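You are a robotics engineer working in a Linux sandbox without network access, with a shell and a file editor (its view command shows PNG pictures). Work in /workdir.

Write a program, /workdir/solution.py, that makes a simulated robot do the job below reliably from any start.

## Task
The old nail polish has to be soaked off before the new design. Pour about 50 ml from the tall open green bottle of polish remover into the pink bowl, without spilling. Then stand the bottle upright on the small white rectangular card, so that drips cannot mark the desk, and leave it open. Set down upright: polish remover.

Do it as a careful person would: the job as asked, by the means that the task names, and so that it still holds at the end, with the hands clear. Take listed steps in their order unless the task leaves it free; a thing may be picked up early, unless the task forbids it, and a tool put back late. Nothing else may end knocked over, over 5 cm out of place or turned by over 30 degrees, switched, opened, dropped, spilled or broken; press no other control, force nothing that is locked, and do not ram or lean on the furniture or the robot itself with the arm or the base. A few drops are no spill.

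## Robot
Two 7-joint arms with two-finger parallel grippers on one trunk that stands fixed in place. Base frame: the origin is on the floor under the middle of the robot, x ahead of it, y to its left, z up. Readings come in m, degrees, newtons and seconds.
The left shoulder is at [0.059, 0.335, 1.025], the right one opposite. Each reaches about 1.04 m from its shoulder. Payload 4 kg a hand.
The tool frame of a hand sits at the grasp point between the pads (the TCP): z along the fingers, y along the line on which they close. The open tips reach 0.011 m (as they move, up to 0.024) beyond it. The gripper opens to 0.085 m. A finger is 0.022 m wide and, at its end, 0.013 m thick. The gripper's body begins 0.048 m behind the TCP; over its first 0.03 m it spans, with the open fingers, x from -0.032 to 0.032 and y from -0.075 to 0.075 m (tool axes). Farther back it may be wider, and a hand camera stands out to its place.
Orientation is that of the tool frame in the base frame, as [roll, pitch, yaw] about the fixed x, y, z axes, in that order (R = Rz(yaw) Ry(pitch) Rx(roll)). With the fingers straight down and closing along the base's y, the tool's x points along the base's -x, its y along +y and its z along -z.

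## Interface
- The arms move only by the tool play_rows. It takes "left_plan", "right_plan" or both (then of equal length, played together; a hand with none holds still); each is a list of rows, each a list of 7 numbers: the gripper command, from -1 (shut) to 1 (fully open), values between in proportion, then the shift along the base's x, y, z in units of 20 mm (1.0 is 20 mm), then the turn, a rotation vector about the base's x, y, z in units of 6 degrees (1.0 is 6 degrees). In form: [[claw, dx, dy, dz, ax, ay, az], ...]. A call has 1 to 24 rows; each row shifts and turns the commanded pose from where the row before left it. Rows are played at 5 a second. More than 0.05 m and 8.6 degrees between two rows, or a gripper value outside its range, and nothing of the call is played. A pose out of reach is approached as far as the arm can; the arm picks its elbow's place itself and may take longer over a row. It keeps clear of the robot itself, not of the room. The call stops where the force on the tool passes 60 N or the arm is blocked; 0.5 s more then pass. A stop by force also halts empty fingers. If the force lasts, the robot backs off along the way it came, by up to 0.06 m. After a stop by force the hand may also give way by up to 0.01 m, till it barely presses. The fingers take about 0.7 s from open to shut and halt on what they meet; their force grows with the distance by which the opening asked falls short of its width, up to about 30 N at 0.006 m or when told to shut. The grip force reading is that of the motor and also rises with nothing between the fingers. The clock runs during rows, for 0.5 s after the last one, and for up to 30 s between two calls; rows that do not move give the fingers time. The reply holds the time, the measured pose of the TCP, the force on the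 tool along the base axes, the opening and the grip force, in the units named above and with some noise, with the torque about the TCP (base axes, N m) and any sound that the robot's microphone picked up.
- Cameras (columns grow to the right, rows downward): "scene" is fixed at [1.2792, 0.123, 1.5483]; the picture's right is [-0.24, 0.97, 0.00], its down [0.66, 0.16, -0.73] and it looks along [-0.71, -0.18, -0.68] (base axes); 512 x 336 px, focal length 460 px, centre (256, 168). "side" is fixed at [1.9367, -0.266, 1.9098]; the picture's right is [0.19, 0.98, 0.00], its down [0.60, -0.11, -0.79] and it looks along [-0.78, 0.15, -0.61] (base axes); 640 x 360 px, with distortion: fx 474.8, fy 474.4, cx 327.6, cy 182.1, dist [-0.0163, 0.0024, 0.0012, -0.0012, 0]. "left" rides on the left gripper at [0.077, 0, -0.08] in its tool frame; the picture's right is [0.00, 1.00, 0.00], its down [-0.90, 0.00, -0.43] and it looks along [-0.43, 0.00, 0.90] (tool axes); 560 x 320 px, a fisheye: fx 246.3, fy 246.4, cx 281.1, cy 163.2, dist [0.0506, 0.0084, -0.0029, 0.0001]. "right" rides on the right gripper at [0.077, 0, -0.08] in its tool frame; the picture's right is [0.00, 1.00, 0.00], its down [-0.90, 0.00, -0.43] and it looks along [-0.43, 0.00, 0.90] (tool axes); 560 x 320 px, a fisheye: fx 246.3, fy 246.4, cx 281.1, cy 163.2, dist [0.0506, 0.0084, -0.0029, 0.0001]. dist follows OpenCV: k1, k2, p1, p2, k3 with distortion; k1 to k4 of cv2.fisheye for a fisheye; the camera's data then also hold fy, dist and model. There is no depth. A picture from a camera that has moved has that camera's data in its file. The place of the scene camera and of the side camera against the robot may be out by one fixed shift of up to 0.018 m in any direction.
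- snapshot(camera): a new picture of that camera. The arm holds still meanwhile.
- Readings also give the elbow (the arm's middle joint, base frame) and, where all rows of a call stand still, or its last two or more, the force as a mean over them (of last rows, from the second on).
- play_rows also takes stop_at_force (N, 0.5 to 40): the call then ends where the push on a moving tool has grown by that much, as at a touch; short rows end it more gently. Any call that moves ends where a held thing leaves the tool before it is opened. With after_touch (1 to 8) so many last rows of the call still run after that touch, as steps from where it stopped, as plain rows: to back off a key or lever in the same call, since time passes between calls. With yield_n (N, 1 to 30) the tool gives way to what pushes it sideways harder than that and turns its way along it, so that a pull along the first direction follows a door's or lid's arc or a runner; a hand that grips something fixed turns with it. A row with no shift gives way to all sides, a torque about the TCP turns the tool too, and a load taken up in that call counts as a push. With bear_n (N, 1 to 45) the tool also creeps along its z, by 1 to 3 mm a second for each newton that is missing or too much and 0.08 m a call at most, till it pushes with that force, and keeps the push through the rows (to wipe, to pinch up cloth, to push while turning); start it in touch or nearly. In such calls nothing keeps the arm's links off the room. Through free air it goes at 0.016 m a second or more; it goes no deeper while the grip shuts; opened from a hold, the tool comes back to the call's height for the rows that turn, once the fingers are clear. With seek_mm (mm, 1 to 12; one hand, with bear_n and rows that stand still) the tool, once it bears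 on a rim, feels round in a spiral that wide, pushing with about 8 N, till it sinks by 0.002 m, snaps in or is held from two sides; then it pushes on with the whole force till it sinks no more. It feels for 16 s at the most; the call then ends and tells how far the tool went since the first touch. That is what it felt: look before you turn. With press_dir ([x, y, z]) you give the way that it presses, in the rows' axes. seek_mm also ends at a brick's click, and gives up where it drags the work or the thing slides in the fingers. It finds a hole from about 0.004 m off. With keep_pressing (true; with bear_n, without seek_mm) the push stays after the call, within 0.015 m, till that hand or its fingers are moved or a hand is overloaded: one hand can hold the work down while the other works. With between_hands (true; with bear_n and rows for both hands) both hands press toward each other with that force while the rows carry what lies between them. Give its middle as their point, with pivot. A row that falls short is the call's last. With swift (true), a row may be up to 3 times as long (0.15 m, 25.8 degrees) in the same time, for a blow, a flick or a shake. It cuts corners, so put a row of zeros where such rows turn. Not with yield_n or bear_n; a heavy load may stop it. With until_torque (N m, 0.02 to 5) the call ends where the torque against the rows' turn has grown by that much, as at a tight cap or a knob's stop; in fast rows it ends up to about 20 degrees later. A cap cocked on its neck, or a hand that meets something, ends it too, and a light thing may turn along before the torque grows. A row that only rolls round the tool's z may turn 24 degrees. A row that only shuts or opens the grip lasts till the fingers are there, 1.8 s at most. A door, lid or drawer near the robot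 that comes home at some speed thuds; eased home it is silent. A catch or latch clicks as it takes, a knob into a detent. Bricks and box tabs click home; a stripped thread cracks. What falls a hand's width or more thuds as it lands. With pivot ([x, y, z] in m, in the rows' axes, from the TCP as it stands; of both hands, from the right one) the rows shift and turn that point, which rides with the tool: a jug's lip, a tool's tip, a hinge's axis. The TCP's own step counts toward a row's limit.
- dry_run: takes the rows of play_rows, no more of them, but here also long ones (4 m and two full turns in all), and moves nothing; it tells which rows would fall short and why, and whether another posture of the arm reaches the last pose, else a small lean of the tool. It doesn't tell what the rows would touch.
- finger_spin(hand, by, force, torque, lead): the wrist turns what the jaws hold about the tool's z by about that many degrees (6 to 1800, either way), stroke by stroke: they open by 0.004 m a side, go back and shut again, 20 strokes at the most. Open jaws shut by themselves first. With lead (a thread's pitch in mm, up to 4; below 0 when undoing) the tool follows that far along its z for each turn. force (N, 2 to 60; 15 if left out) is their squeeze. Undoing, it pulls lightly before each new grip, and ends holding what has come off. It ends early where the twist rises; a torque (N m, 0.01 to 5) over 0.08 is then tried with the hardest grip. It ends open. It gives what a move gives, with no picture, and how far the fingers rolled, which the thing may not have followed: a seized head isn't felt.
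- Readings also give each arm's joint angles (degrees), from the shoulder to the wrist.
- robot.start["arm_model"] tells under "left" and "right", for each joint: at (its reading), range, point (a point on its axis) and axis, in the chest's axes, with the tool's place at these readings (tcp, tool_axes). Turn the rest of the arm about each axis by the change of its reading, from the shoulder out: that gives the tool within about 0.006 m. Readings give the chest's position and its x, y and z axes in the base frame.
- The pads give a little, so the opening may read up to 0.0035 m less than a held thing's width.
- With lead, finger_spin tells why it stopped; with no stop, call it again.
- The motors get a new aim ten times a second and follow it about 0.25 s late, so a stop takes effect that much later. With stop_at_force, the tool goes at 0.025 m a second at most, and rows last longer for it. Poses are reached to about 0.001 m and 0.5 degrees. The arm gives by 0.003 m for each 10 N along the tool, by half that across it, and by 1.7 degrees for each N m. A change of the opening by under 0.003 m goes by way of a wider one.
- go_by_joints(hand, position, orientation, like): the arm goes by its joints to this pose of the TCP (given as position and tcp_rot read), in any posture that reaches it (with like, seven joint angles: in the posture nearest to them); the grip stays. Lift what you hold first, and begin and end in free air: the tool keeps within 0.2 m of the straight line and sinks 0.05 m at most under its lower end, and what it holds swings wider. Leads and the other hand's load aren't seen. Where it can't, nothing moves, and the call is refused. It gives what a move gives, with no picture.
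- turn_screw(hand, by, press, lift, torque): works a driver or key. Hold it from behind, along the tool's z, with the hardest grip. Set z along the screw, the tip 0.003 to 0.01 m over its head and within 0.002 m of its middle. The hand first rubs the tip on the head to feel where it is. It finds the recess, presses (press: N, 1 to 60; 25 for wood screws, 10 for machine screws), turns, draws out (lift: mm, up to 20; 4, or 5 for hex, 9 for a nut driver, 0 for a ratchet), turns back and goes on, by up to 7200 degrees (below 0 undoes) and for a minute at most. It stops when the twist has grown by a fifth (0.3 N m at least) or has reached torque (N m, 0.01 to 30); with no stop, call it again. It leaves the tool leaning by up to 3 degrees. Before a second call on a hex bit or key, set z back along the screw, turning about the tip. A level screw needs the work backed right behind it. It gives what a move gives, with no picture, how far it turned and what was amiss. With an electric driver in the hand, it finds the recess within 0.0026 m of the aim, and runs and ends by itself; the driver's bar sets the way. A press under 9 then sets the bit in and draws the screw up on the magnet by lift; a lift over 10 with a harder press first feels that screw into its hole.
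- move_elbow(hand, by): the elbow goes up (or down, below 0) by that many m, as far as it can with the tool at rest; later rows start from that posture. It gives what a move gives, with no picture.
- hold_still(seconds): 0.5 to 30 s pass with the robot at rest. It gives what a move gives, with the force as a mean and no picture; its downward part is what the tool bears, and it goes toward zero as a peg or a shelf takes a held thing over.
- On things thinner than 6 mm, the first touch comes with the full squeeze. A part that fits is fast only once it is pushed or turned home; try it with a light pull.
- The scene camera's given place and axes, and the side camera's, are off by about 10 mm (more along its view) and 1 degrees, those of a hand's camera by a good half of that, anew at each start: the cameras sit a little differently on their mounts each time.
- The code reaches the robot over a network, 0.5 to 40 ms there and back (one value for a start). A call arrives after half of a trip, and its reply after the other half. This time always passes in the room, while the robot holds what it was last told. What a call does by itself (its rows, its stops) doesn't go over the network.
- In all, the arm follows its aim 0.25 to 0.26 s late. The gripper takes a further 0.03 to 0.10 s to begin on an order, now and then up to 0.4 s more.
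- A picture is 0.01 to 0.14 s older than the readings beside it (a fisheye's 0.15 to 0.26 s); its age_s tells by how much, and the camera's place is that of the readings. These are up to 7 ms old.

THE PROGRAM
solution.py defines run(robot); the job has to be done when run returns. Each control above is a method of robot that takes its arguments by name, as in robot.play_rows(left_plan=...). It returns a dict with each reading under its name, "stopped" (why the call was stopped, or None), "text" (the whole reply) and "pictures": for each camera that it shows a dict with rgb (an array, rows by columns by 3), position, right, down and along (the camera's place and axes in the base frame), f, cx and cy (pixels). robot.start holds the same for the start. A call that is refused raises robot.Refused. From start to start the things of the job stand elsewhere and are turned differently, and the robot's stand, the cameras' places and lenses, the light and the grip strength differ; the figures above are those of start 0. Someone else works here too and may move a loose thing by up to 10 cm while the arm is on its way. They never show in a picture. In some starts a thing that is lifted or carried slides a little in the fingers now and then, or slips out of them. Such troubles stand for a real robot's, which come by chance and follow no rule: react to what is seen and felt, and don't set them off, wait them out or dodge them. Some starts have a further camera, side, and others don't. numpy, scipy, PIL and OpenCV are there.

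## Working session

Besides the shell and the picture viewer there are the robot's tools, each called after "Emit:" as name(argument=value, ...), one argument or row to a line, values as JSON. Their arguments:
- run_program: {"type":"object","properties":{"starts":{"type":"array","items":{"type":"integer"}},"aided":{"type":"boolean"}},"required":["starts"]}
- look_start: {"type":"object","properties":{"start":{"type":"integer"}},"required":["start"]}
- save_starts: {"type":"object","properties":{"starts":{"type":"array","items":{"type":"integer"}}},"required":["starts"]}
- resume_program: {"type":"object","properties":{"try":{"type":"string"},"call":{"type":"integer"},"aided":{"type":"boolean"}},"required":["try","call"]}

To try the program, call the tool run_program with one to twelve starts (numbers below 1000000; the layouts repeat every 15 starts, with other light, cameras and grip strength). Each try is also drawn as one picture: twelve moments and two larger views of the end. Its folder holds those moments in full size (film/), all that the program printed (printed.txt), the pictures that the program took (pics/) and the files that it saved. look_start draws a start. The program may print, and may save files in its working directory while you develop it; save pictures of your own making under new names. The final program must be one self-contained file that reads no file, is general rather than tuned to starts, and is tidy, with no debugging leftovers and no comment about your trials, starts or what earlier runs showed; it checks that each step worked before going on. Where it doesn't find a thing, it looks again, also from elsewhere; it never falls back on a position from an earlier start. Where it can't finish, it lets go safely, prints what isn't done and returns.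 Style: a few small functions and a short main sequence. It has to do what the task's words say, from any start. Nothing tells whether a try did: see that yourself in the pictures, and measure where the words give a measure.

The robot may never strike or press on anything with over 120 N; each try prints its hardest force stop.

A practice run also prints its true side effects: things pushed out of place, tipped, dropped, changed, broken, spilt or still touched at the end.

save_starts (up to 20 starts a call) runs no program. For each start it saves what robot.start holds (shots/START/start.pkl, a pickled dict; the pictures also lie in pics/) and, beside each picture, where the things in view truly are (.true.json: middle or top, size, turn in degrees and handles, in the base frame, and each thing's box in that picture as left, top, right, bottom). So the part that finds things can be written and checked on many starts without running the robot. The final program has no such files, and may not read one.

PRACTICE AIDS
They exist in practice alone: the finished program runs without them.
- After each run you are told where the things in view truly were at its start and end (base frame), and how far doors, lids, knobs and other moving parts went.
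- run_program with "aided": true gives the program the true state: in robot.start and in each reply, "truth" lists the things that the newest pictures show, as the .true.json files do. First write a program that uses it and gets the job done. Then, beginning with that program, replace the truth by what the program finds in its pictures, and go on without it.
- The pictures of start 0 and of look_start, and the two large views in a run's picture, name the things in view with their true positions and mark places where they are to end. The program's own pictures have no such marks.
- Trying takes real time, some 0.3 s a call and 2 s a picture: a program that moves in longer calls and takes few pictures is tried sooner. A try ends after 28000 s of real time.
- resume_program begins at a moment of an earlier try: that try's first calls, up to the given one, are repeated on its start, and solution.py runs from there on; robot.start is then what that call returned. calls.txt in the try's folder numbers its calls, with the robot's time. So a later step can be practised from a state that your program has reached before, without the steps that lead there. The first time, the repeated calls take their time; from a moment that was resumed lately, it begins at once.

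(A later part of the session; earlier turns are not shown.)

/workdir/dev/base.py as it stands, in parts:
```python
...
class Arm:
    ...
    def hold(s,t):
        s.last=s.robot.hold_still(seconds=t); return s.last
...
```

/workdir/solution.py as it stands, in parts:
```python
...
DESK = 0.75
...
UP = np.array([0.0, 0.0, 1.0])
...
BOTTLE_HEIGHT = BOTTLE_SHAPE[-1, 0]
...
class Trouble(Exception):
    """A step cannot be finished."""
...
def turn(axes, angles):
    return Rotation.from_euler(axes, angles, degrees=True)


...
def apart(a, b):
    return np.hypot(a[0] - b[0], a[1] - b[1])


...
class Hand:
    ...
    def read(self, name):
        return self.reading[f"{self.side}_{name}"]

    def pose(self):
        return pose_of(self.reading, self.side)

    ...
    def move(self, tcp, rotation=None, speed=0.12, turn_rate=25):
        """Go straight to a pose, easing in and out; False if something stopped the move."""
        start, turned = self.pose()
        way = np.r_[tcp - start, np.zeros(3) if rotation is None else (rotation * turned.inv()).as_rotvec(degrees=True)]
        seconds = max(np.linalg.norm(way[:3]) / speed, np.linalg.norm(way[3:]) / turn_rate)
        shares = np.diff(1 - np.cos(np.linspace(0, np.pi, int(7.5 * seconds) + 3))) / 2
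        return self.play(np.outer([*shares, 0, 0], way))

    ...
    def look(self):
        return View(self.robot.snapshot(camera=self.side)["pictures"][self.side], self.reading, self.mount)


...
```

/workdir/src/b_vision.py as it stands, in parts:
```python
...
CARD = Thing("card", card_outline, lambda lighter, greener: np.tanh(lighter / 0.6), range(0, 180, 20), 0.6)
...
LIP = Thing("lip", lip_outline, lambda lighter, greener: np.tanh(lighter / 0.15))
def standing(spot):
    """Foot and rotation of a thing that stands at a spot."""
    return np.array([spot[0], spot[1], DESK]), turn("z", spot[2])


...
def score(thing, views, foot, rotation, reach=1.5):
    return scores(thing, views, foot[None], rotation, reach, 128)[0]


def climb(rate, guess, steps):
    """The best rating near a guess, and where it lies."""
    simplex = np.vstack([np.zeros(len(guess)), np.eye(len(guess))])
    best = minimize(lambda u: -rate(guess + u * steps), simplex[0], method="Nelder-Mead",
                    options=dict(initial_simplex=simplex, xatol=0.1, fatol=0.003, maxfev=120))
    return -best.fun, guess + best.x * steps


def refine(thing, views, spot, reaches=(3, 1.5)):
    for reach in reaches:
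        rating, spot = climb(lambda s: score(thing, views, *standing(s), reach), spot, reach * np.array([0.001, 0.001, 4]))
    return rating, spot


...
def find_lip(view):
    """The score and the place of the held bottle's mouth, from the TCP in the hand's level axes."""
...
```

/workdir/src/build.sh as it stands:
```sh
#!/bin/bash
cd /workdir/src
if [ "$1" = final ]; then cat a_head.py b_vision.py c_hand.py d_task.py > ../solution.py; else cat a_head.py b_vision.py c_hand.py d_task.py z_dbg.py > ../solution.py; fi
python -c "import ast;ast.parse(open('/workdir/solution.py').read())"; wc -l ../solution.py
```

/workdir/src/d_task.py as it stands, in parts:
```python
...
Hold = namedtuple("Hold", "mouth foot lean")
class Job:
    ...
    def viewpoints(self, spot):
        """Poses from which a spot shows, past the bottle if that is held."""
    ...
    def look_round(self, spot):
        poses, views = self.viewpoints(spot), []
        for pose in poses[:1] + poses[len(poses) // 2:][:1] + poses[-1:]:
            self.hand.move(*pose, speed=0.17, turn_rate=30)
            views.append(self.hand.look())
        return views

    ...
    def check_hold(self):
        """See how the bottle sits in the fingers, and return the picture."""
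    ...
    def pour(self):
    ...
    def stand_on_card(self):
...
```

```bash
cd /workdir; cat src/c_hand.py src/d_task.py
```

```text
# ---------------------------------------------------------------- moving

class Hand:
    """One arm: smooth moves, its fingers, its camera and its force sensor."""

    def __init__(self, robot, side):
        self.robot, self.side, self.reading = robot, side, robot.start
        self.claw = 1.0
        self.mount = np.zeros(6)

    def read(self, name):
        return self.reading[f"{self.side}_{name}"]

    def pose(self):
        return pose_of(self.reading, self.side)

    def play(self, steps, **options):
        """Play steps of (shift in m, turn in degrees); False if something stopped them."""
        rows = [[self.claw, *map(float, np.r_[step[:3] / 0.02, step[3:] / 6])] for step in steps]
        for first in range(0, len(rows), 24):
            self.reading = self.robot.play_rows(**{self.side + "_plan": rows[first:first + 24]}, **options)
            if self.reading["stopped"]:
                return False
        return True

    def move(self, tcp, rotation=None, speed=0.12, turn_rate=25):
        """Go straight to a pose, easing in and out; False if something stopped the move."""
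        start, turned = self.pose()
        way = np.r_[tcp - start, np.zeros(3) if rotation is None else (rotation * turned.inv()).as_rotvec(degrees=True)]
        seconds = max(np.linalg.norm(way[:3]) / speed, np.linalg.norm(way[3:]) / turn_rate)
        shares = np.diff(1 - np.cos(np.linspace(0, np.pi, int(7.5 * seconds) + 3))) / 2
        return self.play(np.outer([*shares, 0, 0], way))

    def go(self, tcp, rotation=None, **pace):
        """A move that has to arrive."""
        for _ in range(2):
            if not self.move(tcp, rotation, **pace):
                raise Trouble(self.reading["stopped"])
            if np.linalg.norm(self.pose()[0] - tcp) < 0.006:
                return
        raise Trouble("the arm fell short of its aim")

    def travel(self, tcp, rotation):
        """A long move above the things on the desk, ending with the elbow well up."""
        self.go(tcp, rotation, speed=0.2 if self.claw > 0 else 0.15, turn_rate=30)
        if self.read("elbow")[2] < 1.0:
            self.reading = self.robot.move_elbow(hand=self.side, by=0.2)

    def go_to_lookout(self):
        """Swing the right arm to a pose above the desk's near edge, in a posture with the elbow up."""
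        self.reading = self.robot.go_by_joints(hand=self.side, position=[0.6, -0.28, 1.06],
                                               orientation=tool(0, 30).as_euler("xyz", degrees=True).tolist(),
                                               like=[15, 12, 7, 133, -12, -25, 5])

    def feel_down(self, depth, step):
        """Go down by at most depth; True if the hand or its load met something."""
        count = max(1, int(depth / step))
        return not self.play(np.tile([0, 0, -depth / count, 0, 0, 0], (count, 1)), stop_at_force=3)

    def fingers(self, claw):
        self.claw = claw
        self.play(np.zeros((7, 6)))

    def wait(self, seconds):
        """Hold still, and return the mean weight that the hand bears meanwhile."""
        self.reading = self.robot.hold_still(seconds=seconds)
        return -self.read("mean force")[2]

    def look(self):
        return View(self.robot.snapshot(camera=self.side)["pictures"][self.side], self.reading, self.mount)


# ---------------------------------------------------------------- the job

# The bottle in the fingers: its mouth and foot from the TCP in the hand's level axes, and its lean ahead.
Hold = namedtuple("Hold", "mouth foot lean")


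class Job:
    """The steps of the job, and what is known so far of the things on the desk."""

    def __init__(self, robot):
        self.robot, self.hand = robot, Hand(robot, "right")
        self.spots = {}
        self.hold, self.lip_error = None, np.zeros(3)
        self.full_weight, self.poured, self.roll = None, 0, 88

    # ---- finding things

    def survey(self):
        """Clear the left arm away, calibrate the hand's camera and find the three things."""
        hand = self.hand
        views = [View(self.robot.start["pictures"]["right"], self.robot.start, hand.mount)]
        Hand(self.robot, "left").move(np.array([0.42, 0.58, 1.08]), speed=0.2)
        hand.move(np.array([*hand.pose()[0][:2], 1.12]))
        hand.go_to_lookout()
        views.append(hand.look())
        for tcp, rotation in (((0.66, -0.5, 1.04), tool(40, 40)), ((0.66, 0, 1.04), tool(-30, 35)),
                              ((0.55, 0.1, 1.02), tool(30, 25, 30))):
            hand.move(np.array(tcp), rotation, speed=0.2, turn_rate=35)
            views.append(hand.look())
        hand.go_to_lookout()
        hand.mount = calibrate(views)
        for thing in (BOTTLE, CARD, BOWL):
            self.locate(thing, views[1:])

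    def viewpoints(self, spot):
        """Poses from which a spot shows, past the bottle if that is held."""
        poses = []
        for swing in range(-70, 71, 10):
            bearing = heading = radial(spot) + swing
            tcp = beside(spot, bearing, 0.12, HOVER_HEIGHT + 0.02)
            if self.hold:
                tcp = beside(spot, bearing, 0.35, CARRY_HEIGHT)
                heading -= np.copysign(45, swing)
            if tcp[0] > 0.45 and reachable(tcp, heading):
                poses.append((tcp, tool(heading)))
        return poses

    def look_round(self, spot):
        poses, views = self.viewpoints(spot), []
        for pose in poses[:1] + poses[len(poses) // 2:][:1] + poses[-1:]:
            self.hand.move(*pose, speed=0.17, turn_rate=30)
            views.append(self.hand.look())
        return views

    def locate(self, thing, views=()):
        """Find a thing in these pictures, else round where it was, else from elsewhere; return the pictures."""
        last = self.spots.get(thing)
        places = DESK_PARTS if last is None else [last, *DESK_PARTS]
        for views in filter(None, itertools.chain([views], map(self.look_round, places))):
            if thing is not BOTTLE and not self.hold:
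                for view in views:
                    view.hide_bottle(self.spots[BOTTLE])
            rating, spot = search(thing, views, last)
            if rating > thing.sure:
                self.spots[thing] = spot
                return views
        raise Trouble(f"the {thing.name} is not to be seen")

    def in_place(self, thing, view, least=0.5, within=0.011):
        """Whether a new picture shows the thing where it was last seen."""
        rating, spot = refine(thing, [view], self.spots[thing])
        return rating > least and apart(spot, self.spots[thing]) < within

    # ---- holding the bottle

    def check_hold(self):
        """See how the bottle sits in the fingers, and return the picture."""
        gap = self.hand.read("finger_gap")
        if gap < 0.01:
            raise Trouble("the bottle has left the fingers")
        view = self.hand.look()
        rating, mouth = find_lip(view)
        if rating > LIP.sure:
            mouth = (mouth + self.lip_error) * [1, 0, 1]
            # Sliding, it tips about its lower body; held by the neck, it hangs.
            lean = np.degrees(mouth[0] / 0.12) if gap > 0.027 else 0
            self.hold = Hold(mouth, mouth - turn("y", lean).apply(BOTTLE_HEIGHT * UP), lean)
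        return view

    def held_by_body(self, spare=0):
        """Whether the pads are still below the bottle's shoulder, with so much to spare."""
        return self.hand.read("finger_gap") > 0.03 and self.hold.mouth[2] > 0.035 + spare

    def upright_over(self, spot, heading, height=None):
        """The hand's pose that has the bottle upright over a spot: as it is carried, or with its foot at a height."""
        rotation = tool(heading, PITCH - self.hold.lean)
        foot = level(rotation).apply(self.hold.foot)
        return beside(spot, 0, 0, CARRY_HEIGHT + foot[2] if height is None else height) - foot, rotation

    def close_on_bottle(self, heading, height):
        """Come down behind the bottle, go in and shut the fingers; False if it wasn't there."""
        hand, spot = self.hand, self.spots[BOTTLE]
        hand.travel(beside(spot, heading, 0.07, HOVER_HEIGHT), tool(heading))
        if not self.in_place(BOTTLE, hand.look()):
            return False
        hand.go(beside(spot, heading, 0.07, height), tool(heading))
        if self.in_place(BOTTLE, hand.look(), least=0.4, within=0.018):  # seen head-on, its distance is vague
            hand.go(beside(spot, heading, 0.001, height), tool(heading), speed=0.07)
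            hand.fingers(-1)
            if hand.read("finger_gap") > 0.03:
                return True
        self.let_go()
        return False

    def let_go(self):
        """Open the fingers, back away from the bottle and rise above it."""
        self.hold = None
        self.hand.fingers(1)
        tcp, rotation = self.hand.pose()
        tcp -= 0.025 * unit(rotation.apply(UP) * [1, 1, 0])
        self.hand.move(tcp, speed=0.06)
        self.hand.move(np.array([*tcp[:2], max(tcp[2], DESK + HOVER_HEIGHT)]))

    def turn_on_the_spot(self):
        """Take the bottle by its edges and turn it on the desk till the hand can reach its flat sides."""
        spot = self.spots[BOTTLE]
        if self.close_on_bottle(best_heading(spot, spot[2] + 90), GRIP_HEIGHT + 0.01):
            usable = headings(spot)
            self.hand.go(self.hand.pose()[0], tool(max(usable[0], usable[-1] - 100)), turn_rate=15)
            self.let_go()

    def lift(self):
        """Raise the gripped bottle; if it slips, stand it down again and return False."""
        hand = self.hand
        tcp = hand.pose()[0]
        mouth = (DESK + BOTTLE_HEIGHT - tcp[2]) * UP
        rating, seen = find_lip(hand.look())
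        if rating > LIP.sure and np.linalg.norm(mouth - seen) < 0.012:
            self.lip_error = mouth - seen
        self.hold = Hold(mouth, mouth - BOTTLE_HEIGHT * UP, 0)
        for height in (GRIP_HEIGHT + 0.03, CARRY_HEIGHT):
            if hand.move(beside(tcp, 0, 0, height), speed=0.08) and self.held_by_body():
                self.check_hold()
                if self.held_by_body(spare=0.02):
                    continue
            if hand.read("finger_gap") > 0.01:
                hand.feel_down(hand.pose()[0][2] - tcp[2] + 0.004, 0.003)
            self.let_go()
            return False
        return True

    def pick_up(self):
        """Lift the bottle by its flat sides, where it cannot twist in the fingers."""
        for _ in range(8):
            spot = self.spots[BOTTLE]
            heading = best_heading(spot, spot[2])
            if abs(askew(heading, spot[2])) > 10:
                self.turn_on_the_spot()
            elif self.close_on_bottle(heading, GRIP_HEIGHT) and self.lift():
                return
            self.locate(BOTTLE)
        raise Trouble("the bottle could not be picked up")

    def set_down(self, spot):
        """Stand the bottle on a spot, along its yaw as far as the arm allows, and let go."""
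        hand, heading = self.hand, best_heading(spot, spot[2])
        hand.travel(*self.upright_over(spot, heading))
        for height, step in ((0.02, 0.005), (-0.012, 0.002)):
            self.check_hold()
            tcp, rotation = self.upright_over(spot, heading, height)
            hand.go(np.array([*tcp[:2], hand.pose()[0][2]]), rotation)
            if hand.feel_down(hand.pose()[0][2] - tcp[2], step):
                break
        self.check_hold()
        if hand.pose()[0][2] + self.hold.foot[2] > DESK + 0.007:
            raise Trouble("something is in the way under the bottle")
        self.spots[BOTTLE] = np.array([spot[0], spot[1], heading])
        self.let_go()

    # ---- pouring

    def pouring_pose(self, roll):
        """The hand's pose that has the bottle rolled over, with its neck above the bowl's middle."""
        bowl = self.spots[BOWL]
        rotation = tool(radial(bowl) - 3, PITCH, roll)
        neck, foot = level(rotation).apply([self.hold.mouth - 0.012 * UP, self.hold.foot])
        return np.array([bowl[0] - neck[0], bowl[1] - neck[1], DESK + POUR_HEIGHT - foot[2]]), rotation

    def watch_bowl(self):
        """The ml that show in the bowl, after a check that the bowl and the bottle are where they should be."""
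        view = self.check_hold()
        if not (self.held_by_body() and self.in_place(BOWL, view)):
            raise Shifted
        return read_pool(view, self.spots[BOWL])

    def amount_poured(self):
        """Let the pool settle and go by it, unless the weight that the bottle has lost speaks against it."""
        for seconds in (5, 30):
            weighed = (self.full_weight - self.hand.wait(seconds)) / NEWTONS_PER_ML
            seen = self.watch_bowl()
            if abs(seen - weighed) < 22 and (seconds == 30 or self.poured - 3 < seen < ENOUGH_ML):
                return seen
        return weighed

    def dash(self):
        """Tip the bottle on for a moment, the shorter the less is missing, and back till the flow stops."""
        self.hand.go(*self.pouring_pose(self.roll), turn_rate=12)
        self.hand.wait(float(np.clip((WANTED_ML - self.poured) / 7, 0.5, 4)))
        self.hand.go(*self.pouring_pose(self.roll - 5), turn_rate=12)

    def dose(self):
        """Tip the bottle over the bowl and pour in dashes, each a little steeper, till there is enough."""
        self.hand.go(*self.pouring_pose(50))
        self.watch_bowl()
        self.hand.go(*self.pouring_pose(80))
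        self.full_weight = self.full_weight or self.hand.wait(30)
        self.poured = self.amount_poured()
        while self.poured < ENOUGH_ML:
            if self.roll > 115:
                raise Trouble("no more comes out of the bottle")
            self.dash()
            before, self.poured = self.poured, self.amount_poured()
            self.roll += 2 if self.poured == 0 else 1 if self.poured - before < 4 else 0.4

    def pour(self):
        for _ in range(5):
            if not self.hold:
                self.pick_up()
            bowl = self.spots[BOWL]
            self.hand.travel(*self.upright_over(bowl, radial(bowl)))
            with contextlib.suppress(Shifted):
                self.dose()
            self.hand.go(*self.pouring_pose(50))
            view = self.check_hold()
            self.hand.go(*self.upright_over(bowl, radial(bowl)))
            if self.poured >= ENOUGH_ML:
                return
            if self.held_by_body():
                self.locate(BOWL, [view])
            else:
                self.set_down(self.spots[BOTTLE])
                self.locate(BOTTLE)
                self.roll -= 2  # a new grip holds the bottle at a slightly different angle
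        raise Trouble("the bowl or the bottle keeps shifting")

    # ---- finishing

    def stand_on_card(self):
        for _ in range(4):
            if not self.hold:
                self.pick_up()
            here = self.hand.pose()
            self.hand.move(*min(self.viewpoints(self.spots[CARD]), key=lambda pose: apart(pose[0], here[0]), default=here))
            view = self.check_hold()
            if not self.in_place(CARD, view):
                self.locate(CARD, [view])
            self.set_down(self.spots[CARD])
            self.locate(CARD, self.locate(BOTTLE))
            if apart(self.spots[BOTTLE], self.spots[CARD]) < 0.012:
                return
        raise Trouble("the bottle does not stay on the middle of the card")

    def give_up(self):
        """Stand a bottle that is still held back where it came from, and take the hand away."""
        if self.hold and self.hand.read("finger_gap") > 0.01:
            tcp = self.hand.pose()[0]
            self.hand.move(*self.upright_over(tcp, radial(tcp)))
            self.set_down(self.spots[BOTTLE])
        else:
            self.let_go()


def run(robot):
    job = Job(robot)
    try:
        job.survey()
        job.pour()
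        job.stand_on_card()
        print(f"Poured {job.poured:.0f} ml; the open bottle stands on the card.")
    except (Trouble, robot.Refused) as trouble:
        print(f"Not done: {trouble}. Poured {job.poured:.0f} of {WANTED_ML} ml; the bottle is not on the card.")
        try:
            job.give_up()
        except (Trouble, robot.Refused) as trouble:
            print(f"The bottle could not be put back: {trouble}.")
```

```bash
cd /workdir/src && python - <<'EOF'
import re
p='d_task.py'; s=open(p).read()
old=s[s.index("        view = self.hand.look()\n        rating, mouth = find_lip(view)"):s.index("    def held_by_body")]
new='''        view = self.hand.look()
        if gap < 0.027:  # it hangs by its neck, with the lip hidden behind the fingers
            self.hold = held(np.array([-0.012, 0, 0.02]))
            return view
        rating, mouth = find_lip(view)
        if rating > LIP.sure:
            mouth = (mouth + self.lip_error) * [1, 0, 1]
            self.hold = held(mouth, np.degrees(mouth[0] / 0.12))  # sliding, it tips about its lower body
        return view

'''
s=s.replace(old,new)
s=s.replace('''Hold = namedtuple("Hold", "mouth foot lean")

''','''Hold = namedtuple("Hold", "mouth foot lean")


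def held(mouth, lean=0):
    return Hold(mouth, mouth - turn("y", lean).apply(BOTTLE_HEIGHT * UP), lean)

''')
s=s.replace("self.hold = Hold(mouth, mouth - BOTTLE_HEIGHT * UP, 0)","self.hold = held(mouth)")
s=s.replace("((0.02, 0.005), (-0.012, 0.002))","((0.02, 0.005), (-0.03, 0.002))")
s=s.replace('''                break
        self.check_hold()
        if hand.pose()[0][2] + self.hold.foot[2] > DESK + 0.007:''','''                break
        else:
            raise Trouble("the desk was not felt under the bottle")
        self.check_hold()
        if hand.pose()[0][2] + self.hold.foot[2] > DESK + 0.01:''')
s=s.replace('''    def look_round(self, spot):
''','''    def look_round(self, spot):
        """Pictures of a spot from its right, from in front and from its left."""
''')
s=s.replace('''    def pour(self):
''','''    def pour(self):
        """Pour enough into the bowl, following it if it is moved and taking a new grip if the bottle slides."""
''')
s=s.replace('''    def stand_on_card(self):
''','''    def stand_on_card(self):
        """Check where the card lies, stand the bottle on it and see that it stays there."""
''')
s=s.replace('''            here = self.hand.pose()
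            self.hand.move(*min(self.viewpoints(self.spots[CARD]), key=lambda pose: apart(pose[0], here[0]), default=here))
''','''            here, poses = self.hand.pose(), self.viewpoints(self.spots[CARD])
            self.hand.move(*min(poses, key=lambda pose: apart(pose[0], here[0]), default=here))
''')
open(p,'w').write(s)
p='b_vision.py'; s=open(p).read()
s=s.replace('''        rating, spot = climb(lambda s: score(thing, views, *standing(s), reach), spot, reach * np.array([0.001, 0.001, 4]))
''','''        steps = reach * np.array([0.001, 0.001, 4])
        rating, spot = climb(lambda s: score(thing, views, *standing(s), reach), spot, steps)
''')
open(p,'w').write(s)
EOF
./build.sh final; awk 'length>120{print FILENAME": "FNR": "length}' ../solution.py; python -m pyflakes ../solution.py 2>&1 | head; cat z_dbg.py | head -80
```

```text
699 ../solution.py
python3.13: No module named pyflakes


# ======== development wrapper
import pickle, time, sys
_t0=time.time(); _LOG=[]; _T={}; _OUT=[]
_N={'bottle':'polish remover b','card':'colour','bowl':'soaking'}
def _say(*a):
    _OUT.append(' '.join(str(x) for x in a))
_ALL={}
def _note(r):
    for t in r.get('truth',[]):
        if 'swab' not in t['name'] and t['name']!='cotton ball': _ALL.setdefault(t['name'],[t,t])[1]=t
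    for k,n in _N.items():
        t=next((t for t in r.get('truth',[]) if t['name'].startswith(n)),None)
        if t:
            if k in _T and k!='bottle' and apart(t['centre'],_T[k]['centre'])>.004: _say('!! MOVED',k,_T[k]['centre'],t['centre'])
            _T[k]=t
def _err(k,spot):
    t=_T.get(k)
    return t and [round(float(x),1) for x in ((spot[0]-t['centre'][0])*1000,(spot[1]-t['centre'][1])*1000,askew(t['yaw'],spot[2]))]
def _look(self):
    r={**self.reading,**self.robot.snapshot(camera='right')}; r['tag']='/'.join(sys._getframe(k).f_code.co_name[:9] for k in (3,2,1)); r['mount']=self.mount; _LOG.append(r); _note(r)
    _say('look',len(_LOG)-1,r['tag'],r['time'],np.round(self.read('position'),3),np.round(self.read('joint angles')).astype(int),'elbow',round(self.read('elbow')[2],2),'gap',self.read('finger_gap'))
    return View(r['pictures']['right'],self.reading,self.mount)
Hand.look=_look
def _wrap(name,show):
    f=globals()[name]
    def g(*a,**k):
        t=time.process_time(); o=f(*a,**k); show(o,*a); return o
    globals()[name]=g
_wrap('search',lambda o,th,*a:_say('   search',th.name,round(o[0],2),o[1].round(3),'err',_err(th.name,o[1])))
_wrap('refine',lambda o,th,V,*a:len(a)==1 and _say('   refine',th.name,round(o[0],2),'shift',round(apart(o[1],a[0])*1000,1),'err',_err(th.name,o[1])))
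_wrap('read_pool',lambda o,*a:_say('   pool',o,'tilt',_T.get('bottle',{}).get('tilt')))
_wrap('calibrate',lambda o,*a:_say('   mount',(o[:3]*1000).round(1),np.degrees(o[3:]).round(2)))
def _lip(o,v):
    b=_T.get('bottle'); _say('   lip',round(o[0],2),(o[1]*1000).round(1),'true centre',b and (level(v.tool).inv().apply(b['centre']-v.tcp)*1000).round(1),b and b['tilt'])
_wrap('find_lip',_lip)
_play=Hand.play
def _p(self,*a,**k):
    ok=_play(self,*a,**k)
    if not ok: _say('   STOP',self.reading['stopped'][:90],self.read('position'),self.read('finger_gap'))
    if self.side=='right' and self.read('elbow')[2]<.88: _say('   LOW ELBOW',self.read('elbow'))
    return ok
Hand.play=_p
_wait=Hand.wait
def _w(self,s):
    w=_wait(self,s)
    if s>10: _say('   weight',round(w,3))
    return w
Hand.wait=_w
_run=run
def run(robot):
    _LOG.append(robot.start); _note(robot.start)
    try: _run(robot)
    finally:
        _say('DISPLACED',[(n,round(apart(a['centre'],b['centre'])*1000),a.get('yaw'),b.get('yaw')) for n,(a,b) in _ALL.items() if apart(a['centre'],b['centre'])>.0025 and n!='polish remover bottle'])
        if 'card' in _T: _say('FINAL',_err('card',[*_T['bottle']['centre'][:2],_T['bottle']['yaw']]),_T['bottle']['tilt'],'real',round(time.time()-_t0))
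        pickle.dump(_LOG,open('log.pkl','wb')); open('trace.txt','w').write('\n'.join(_OUT)+'\n')
```

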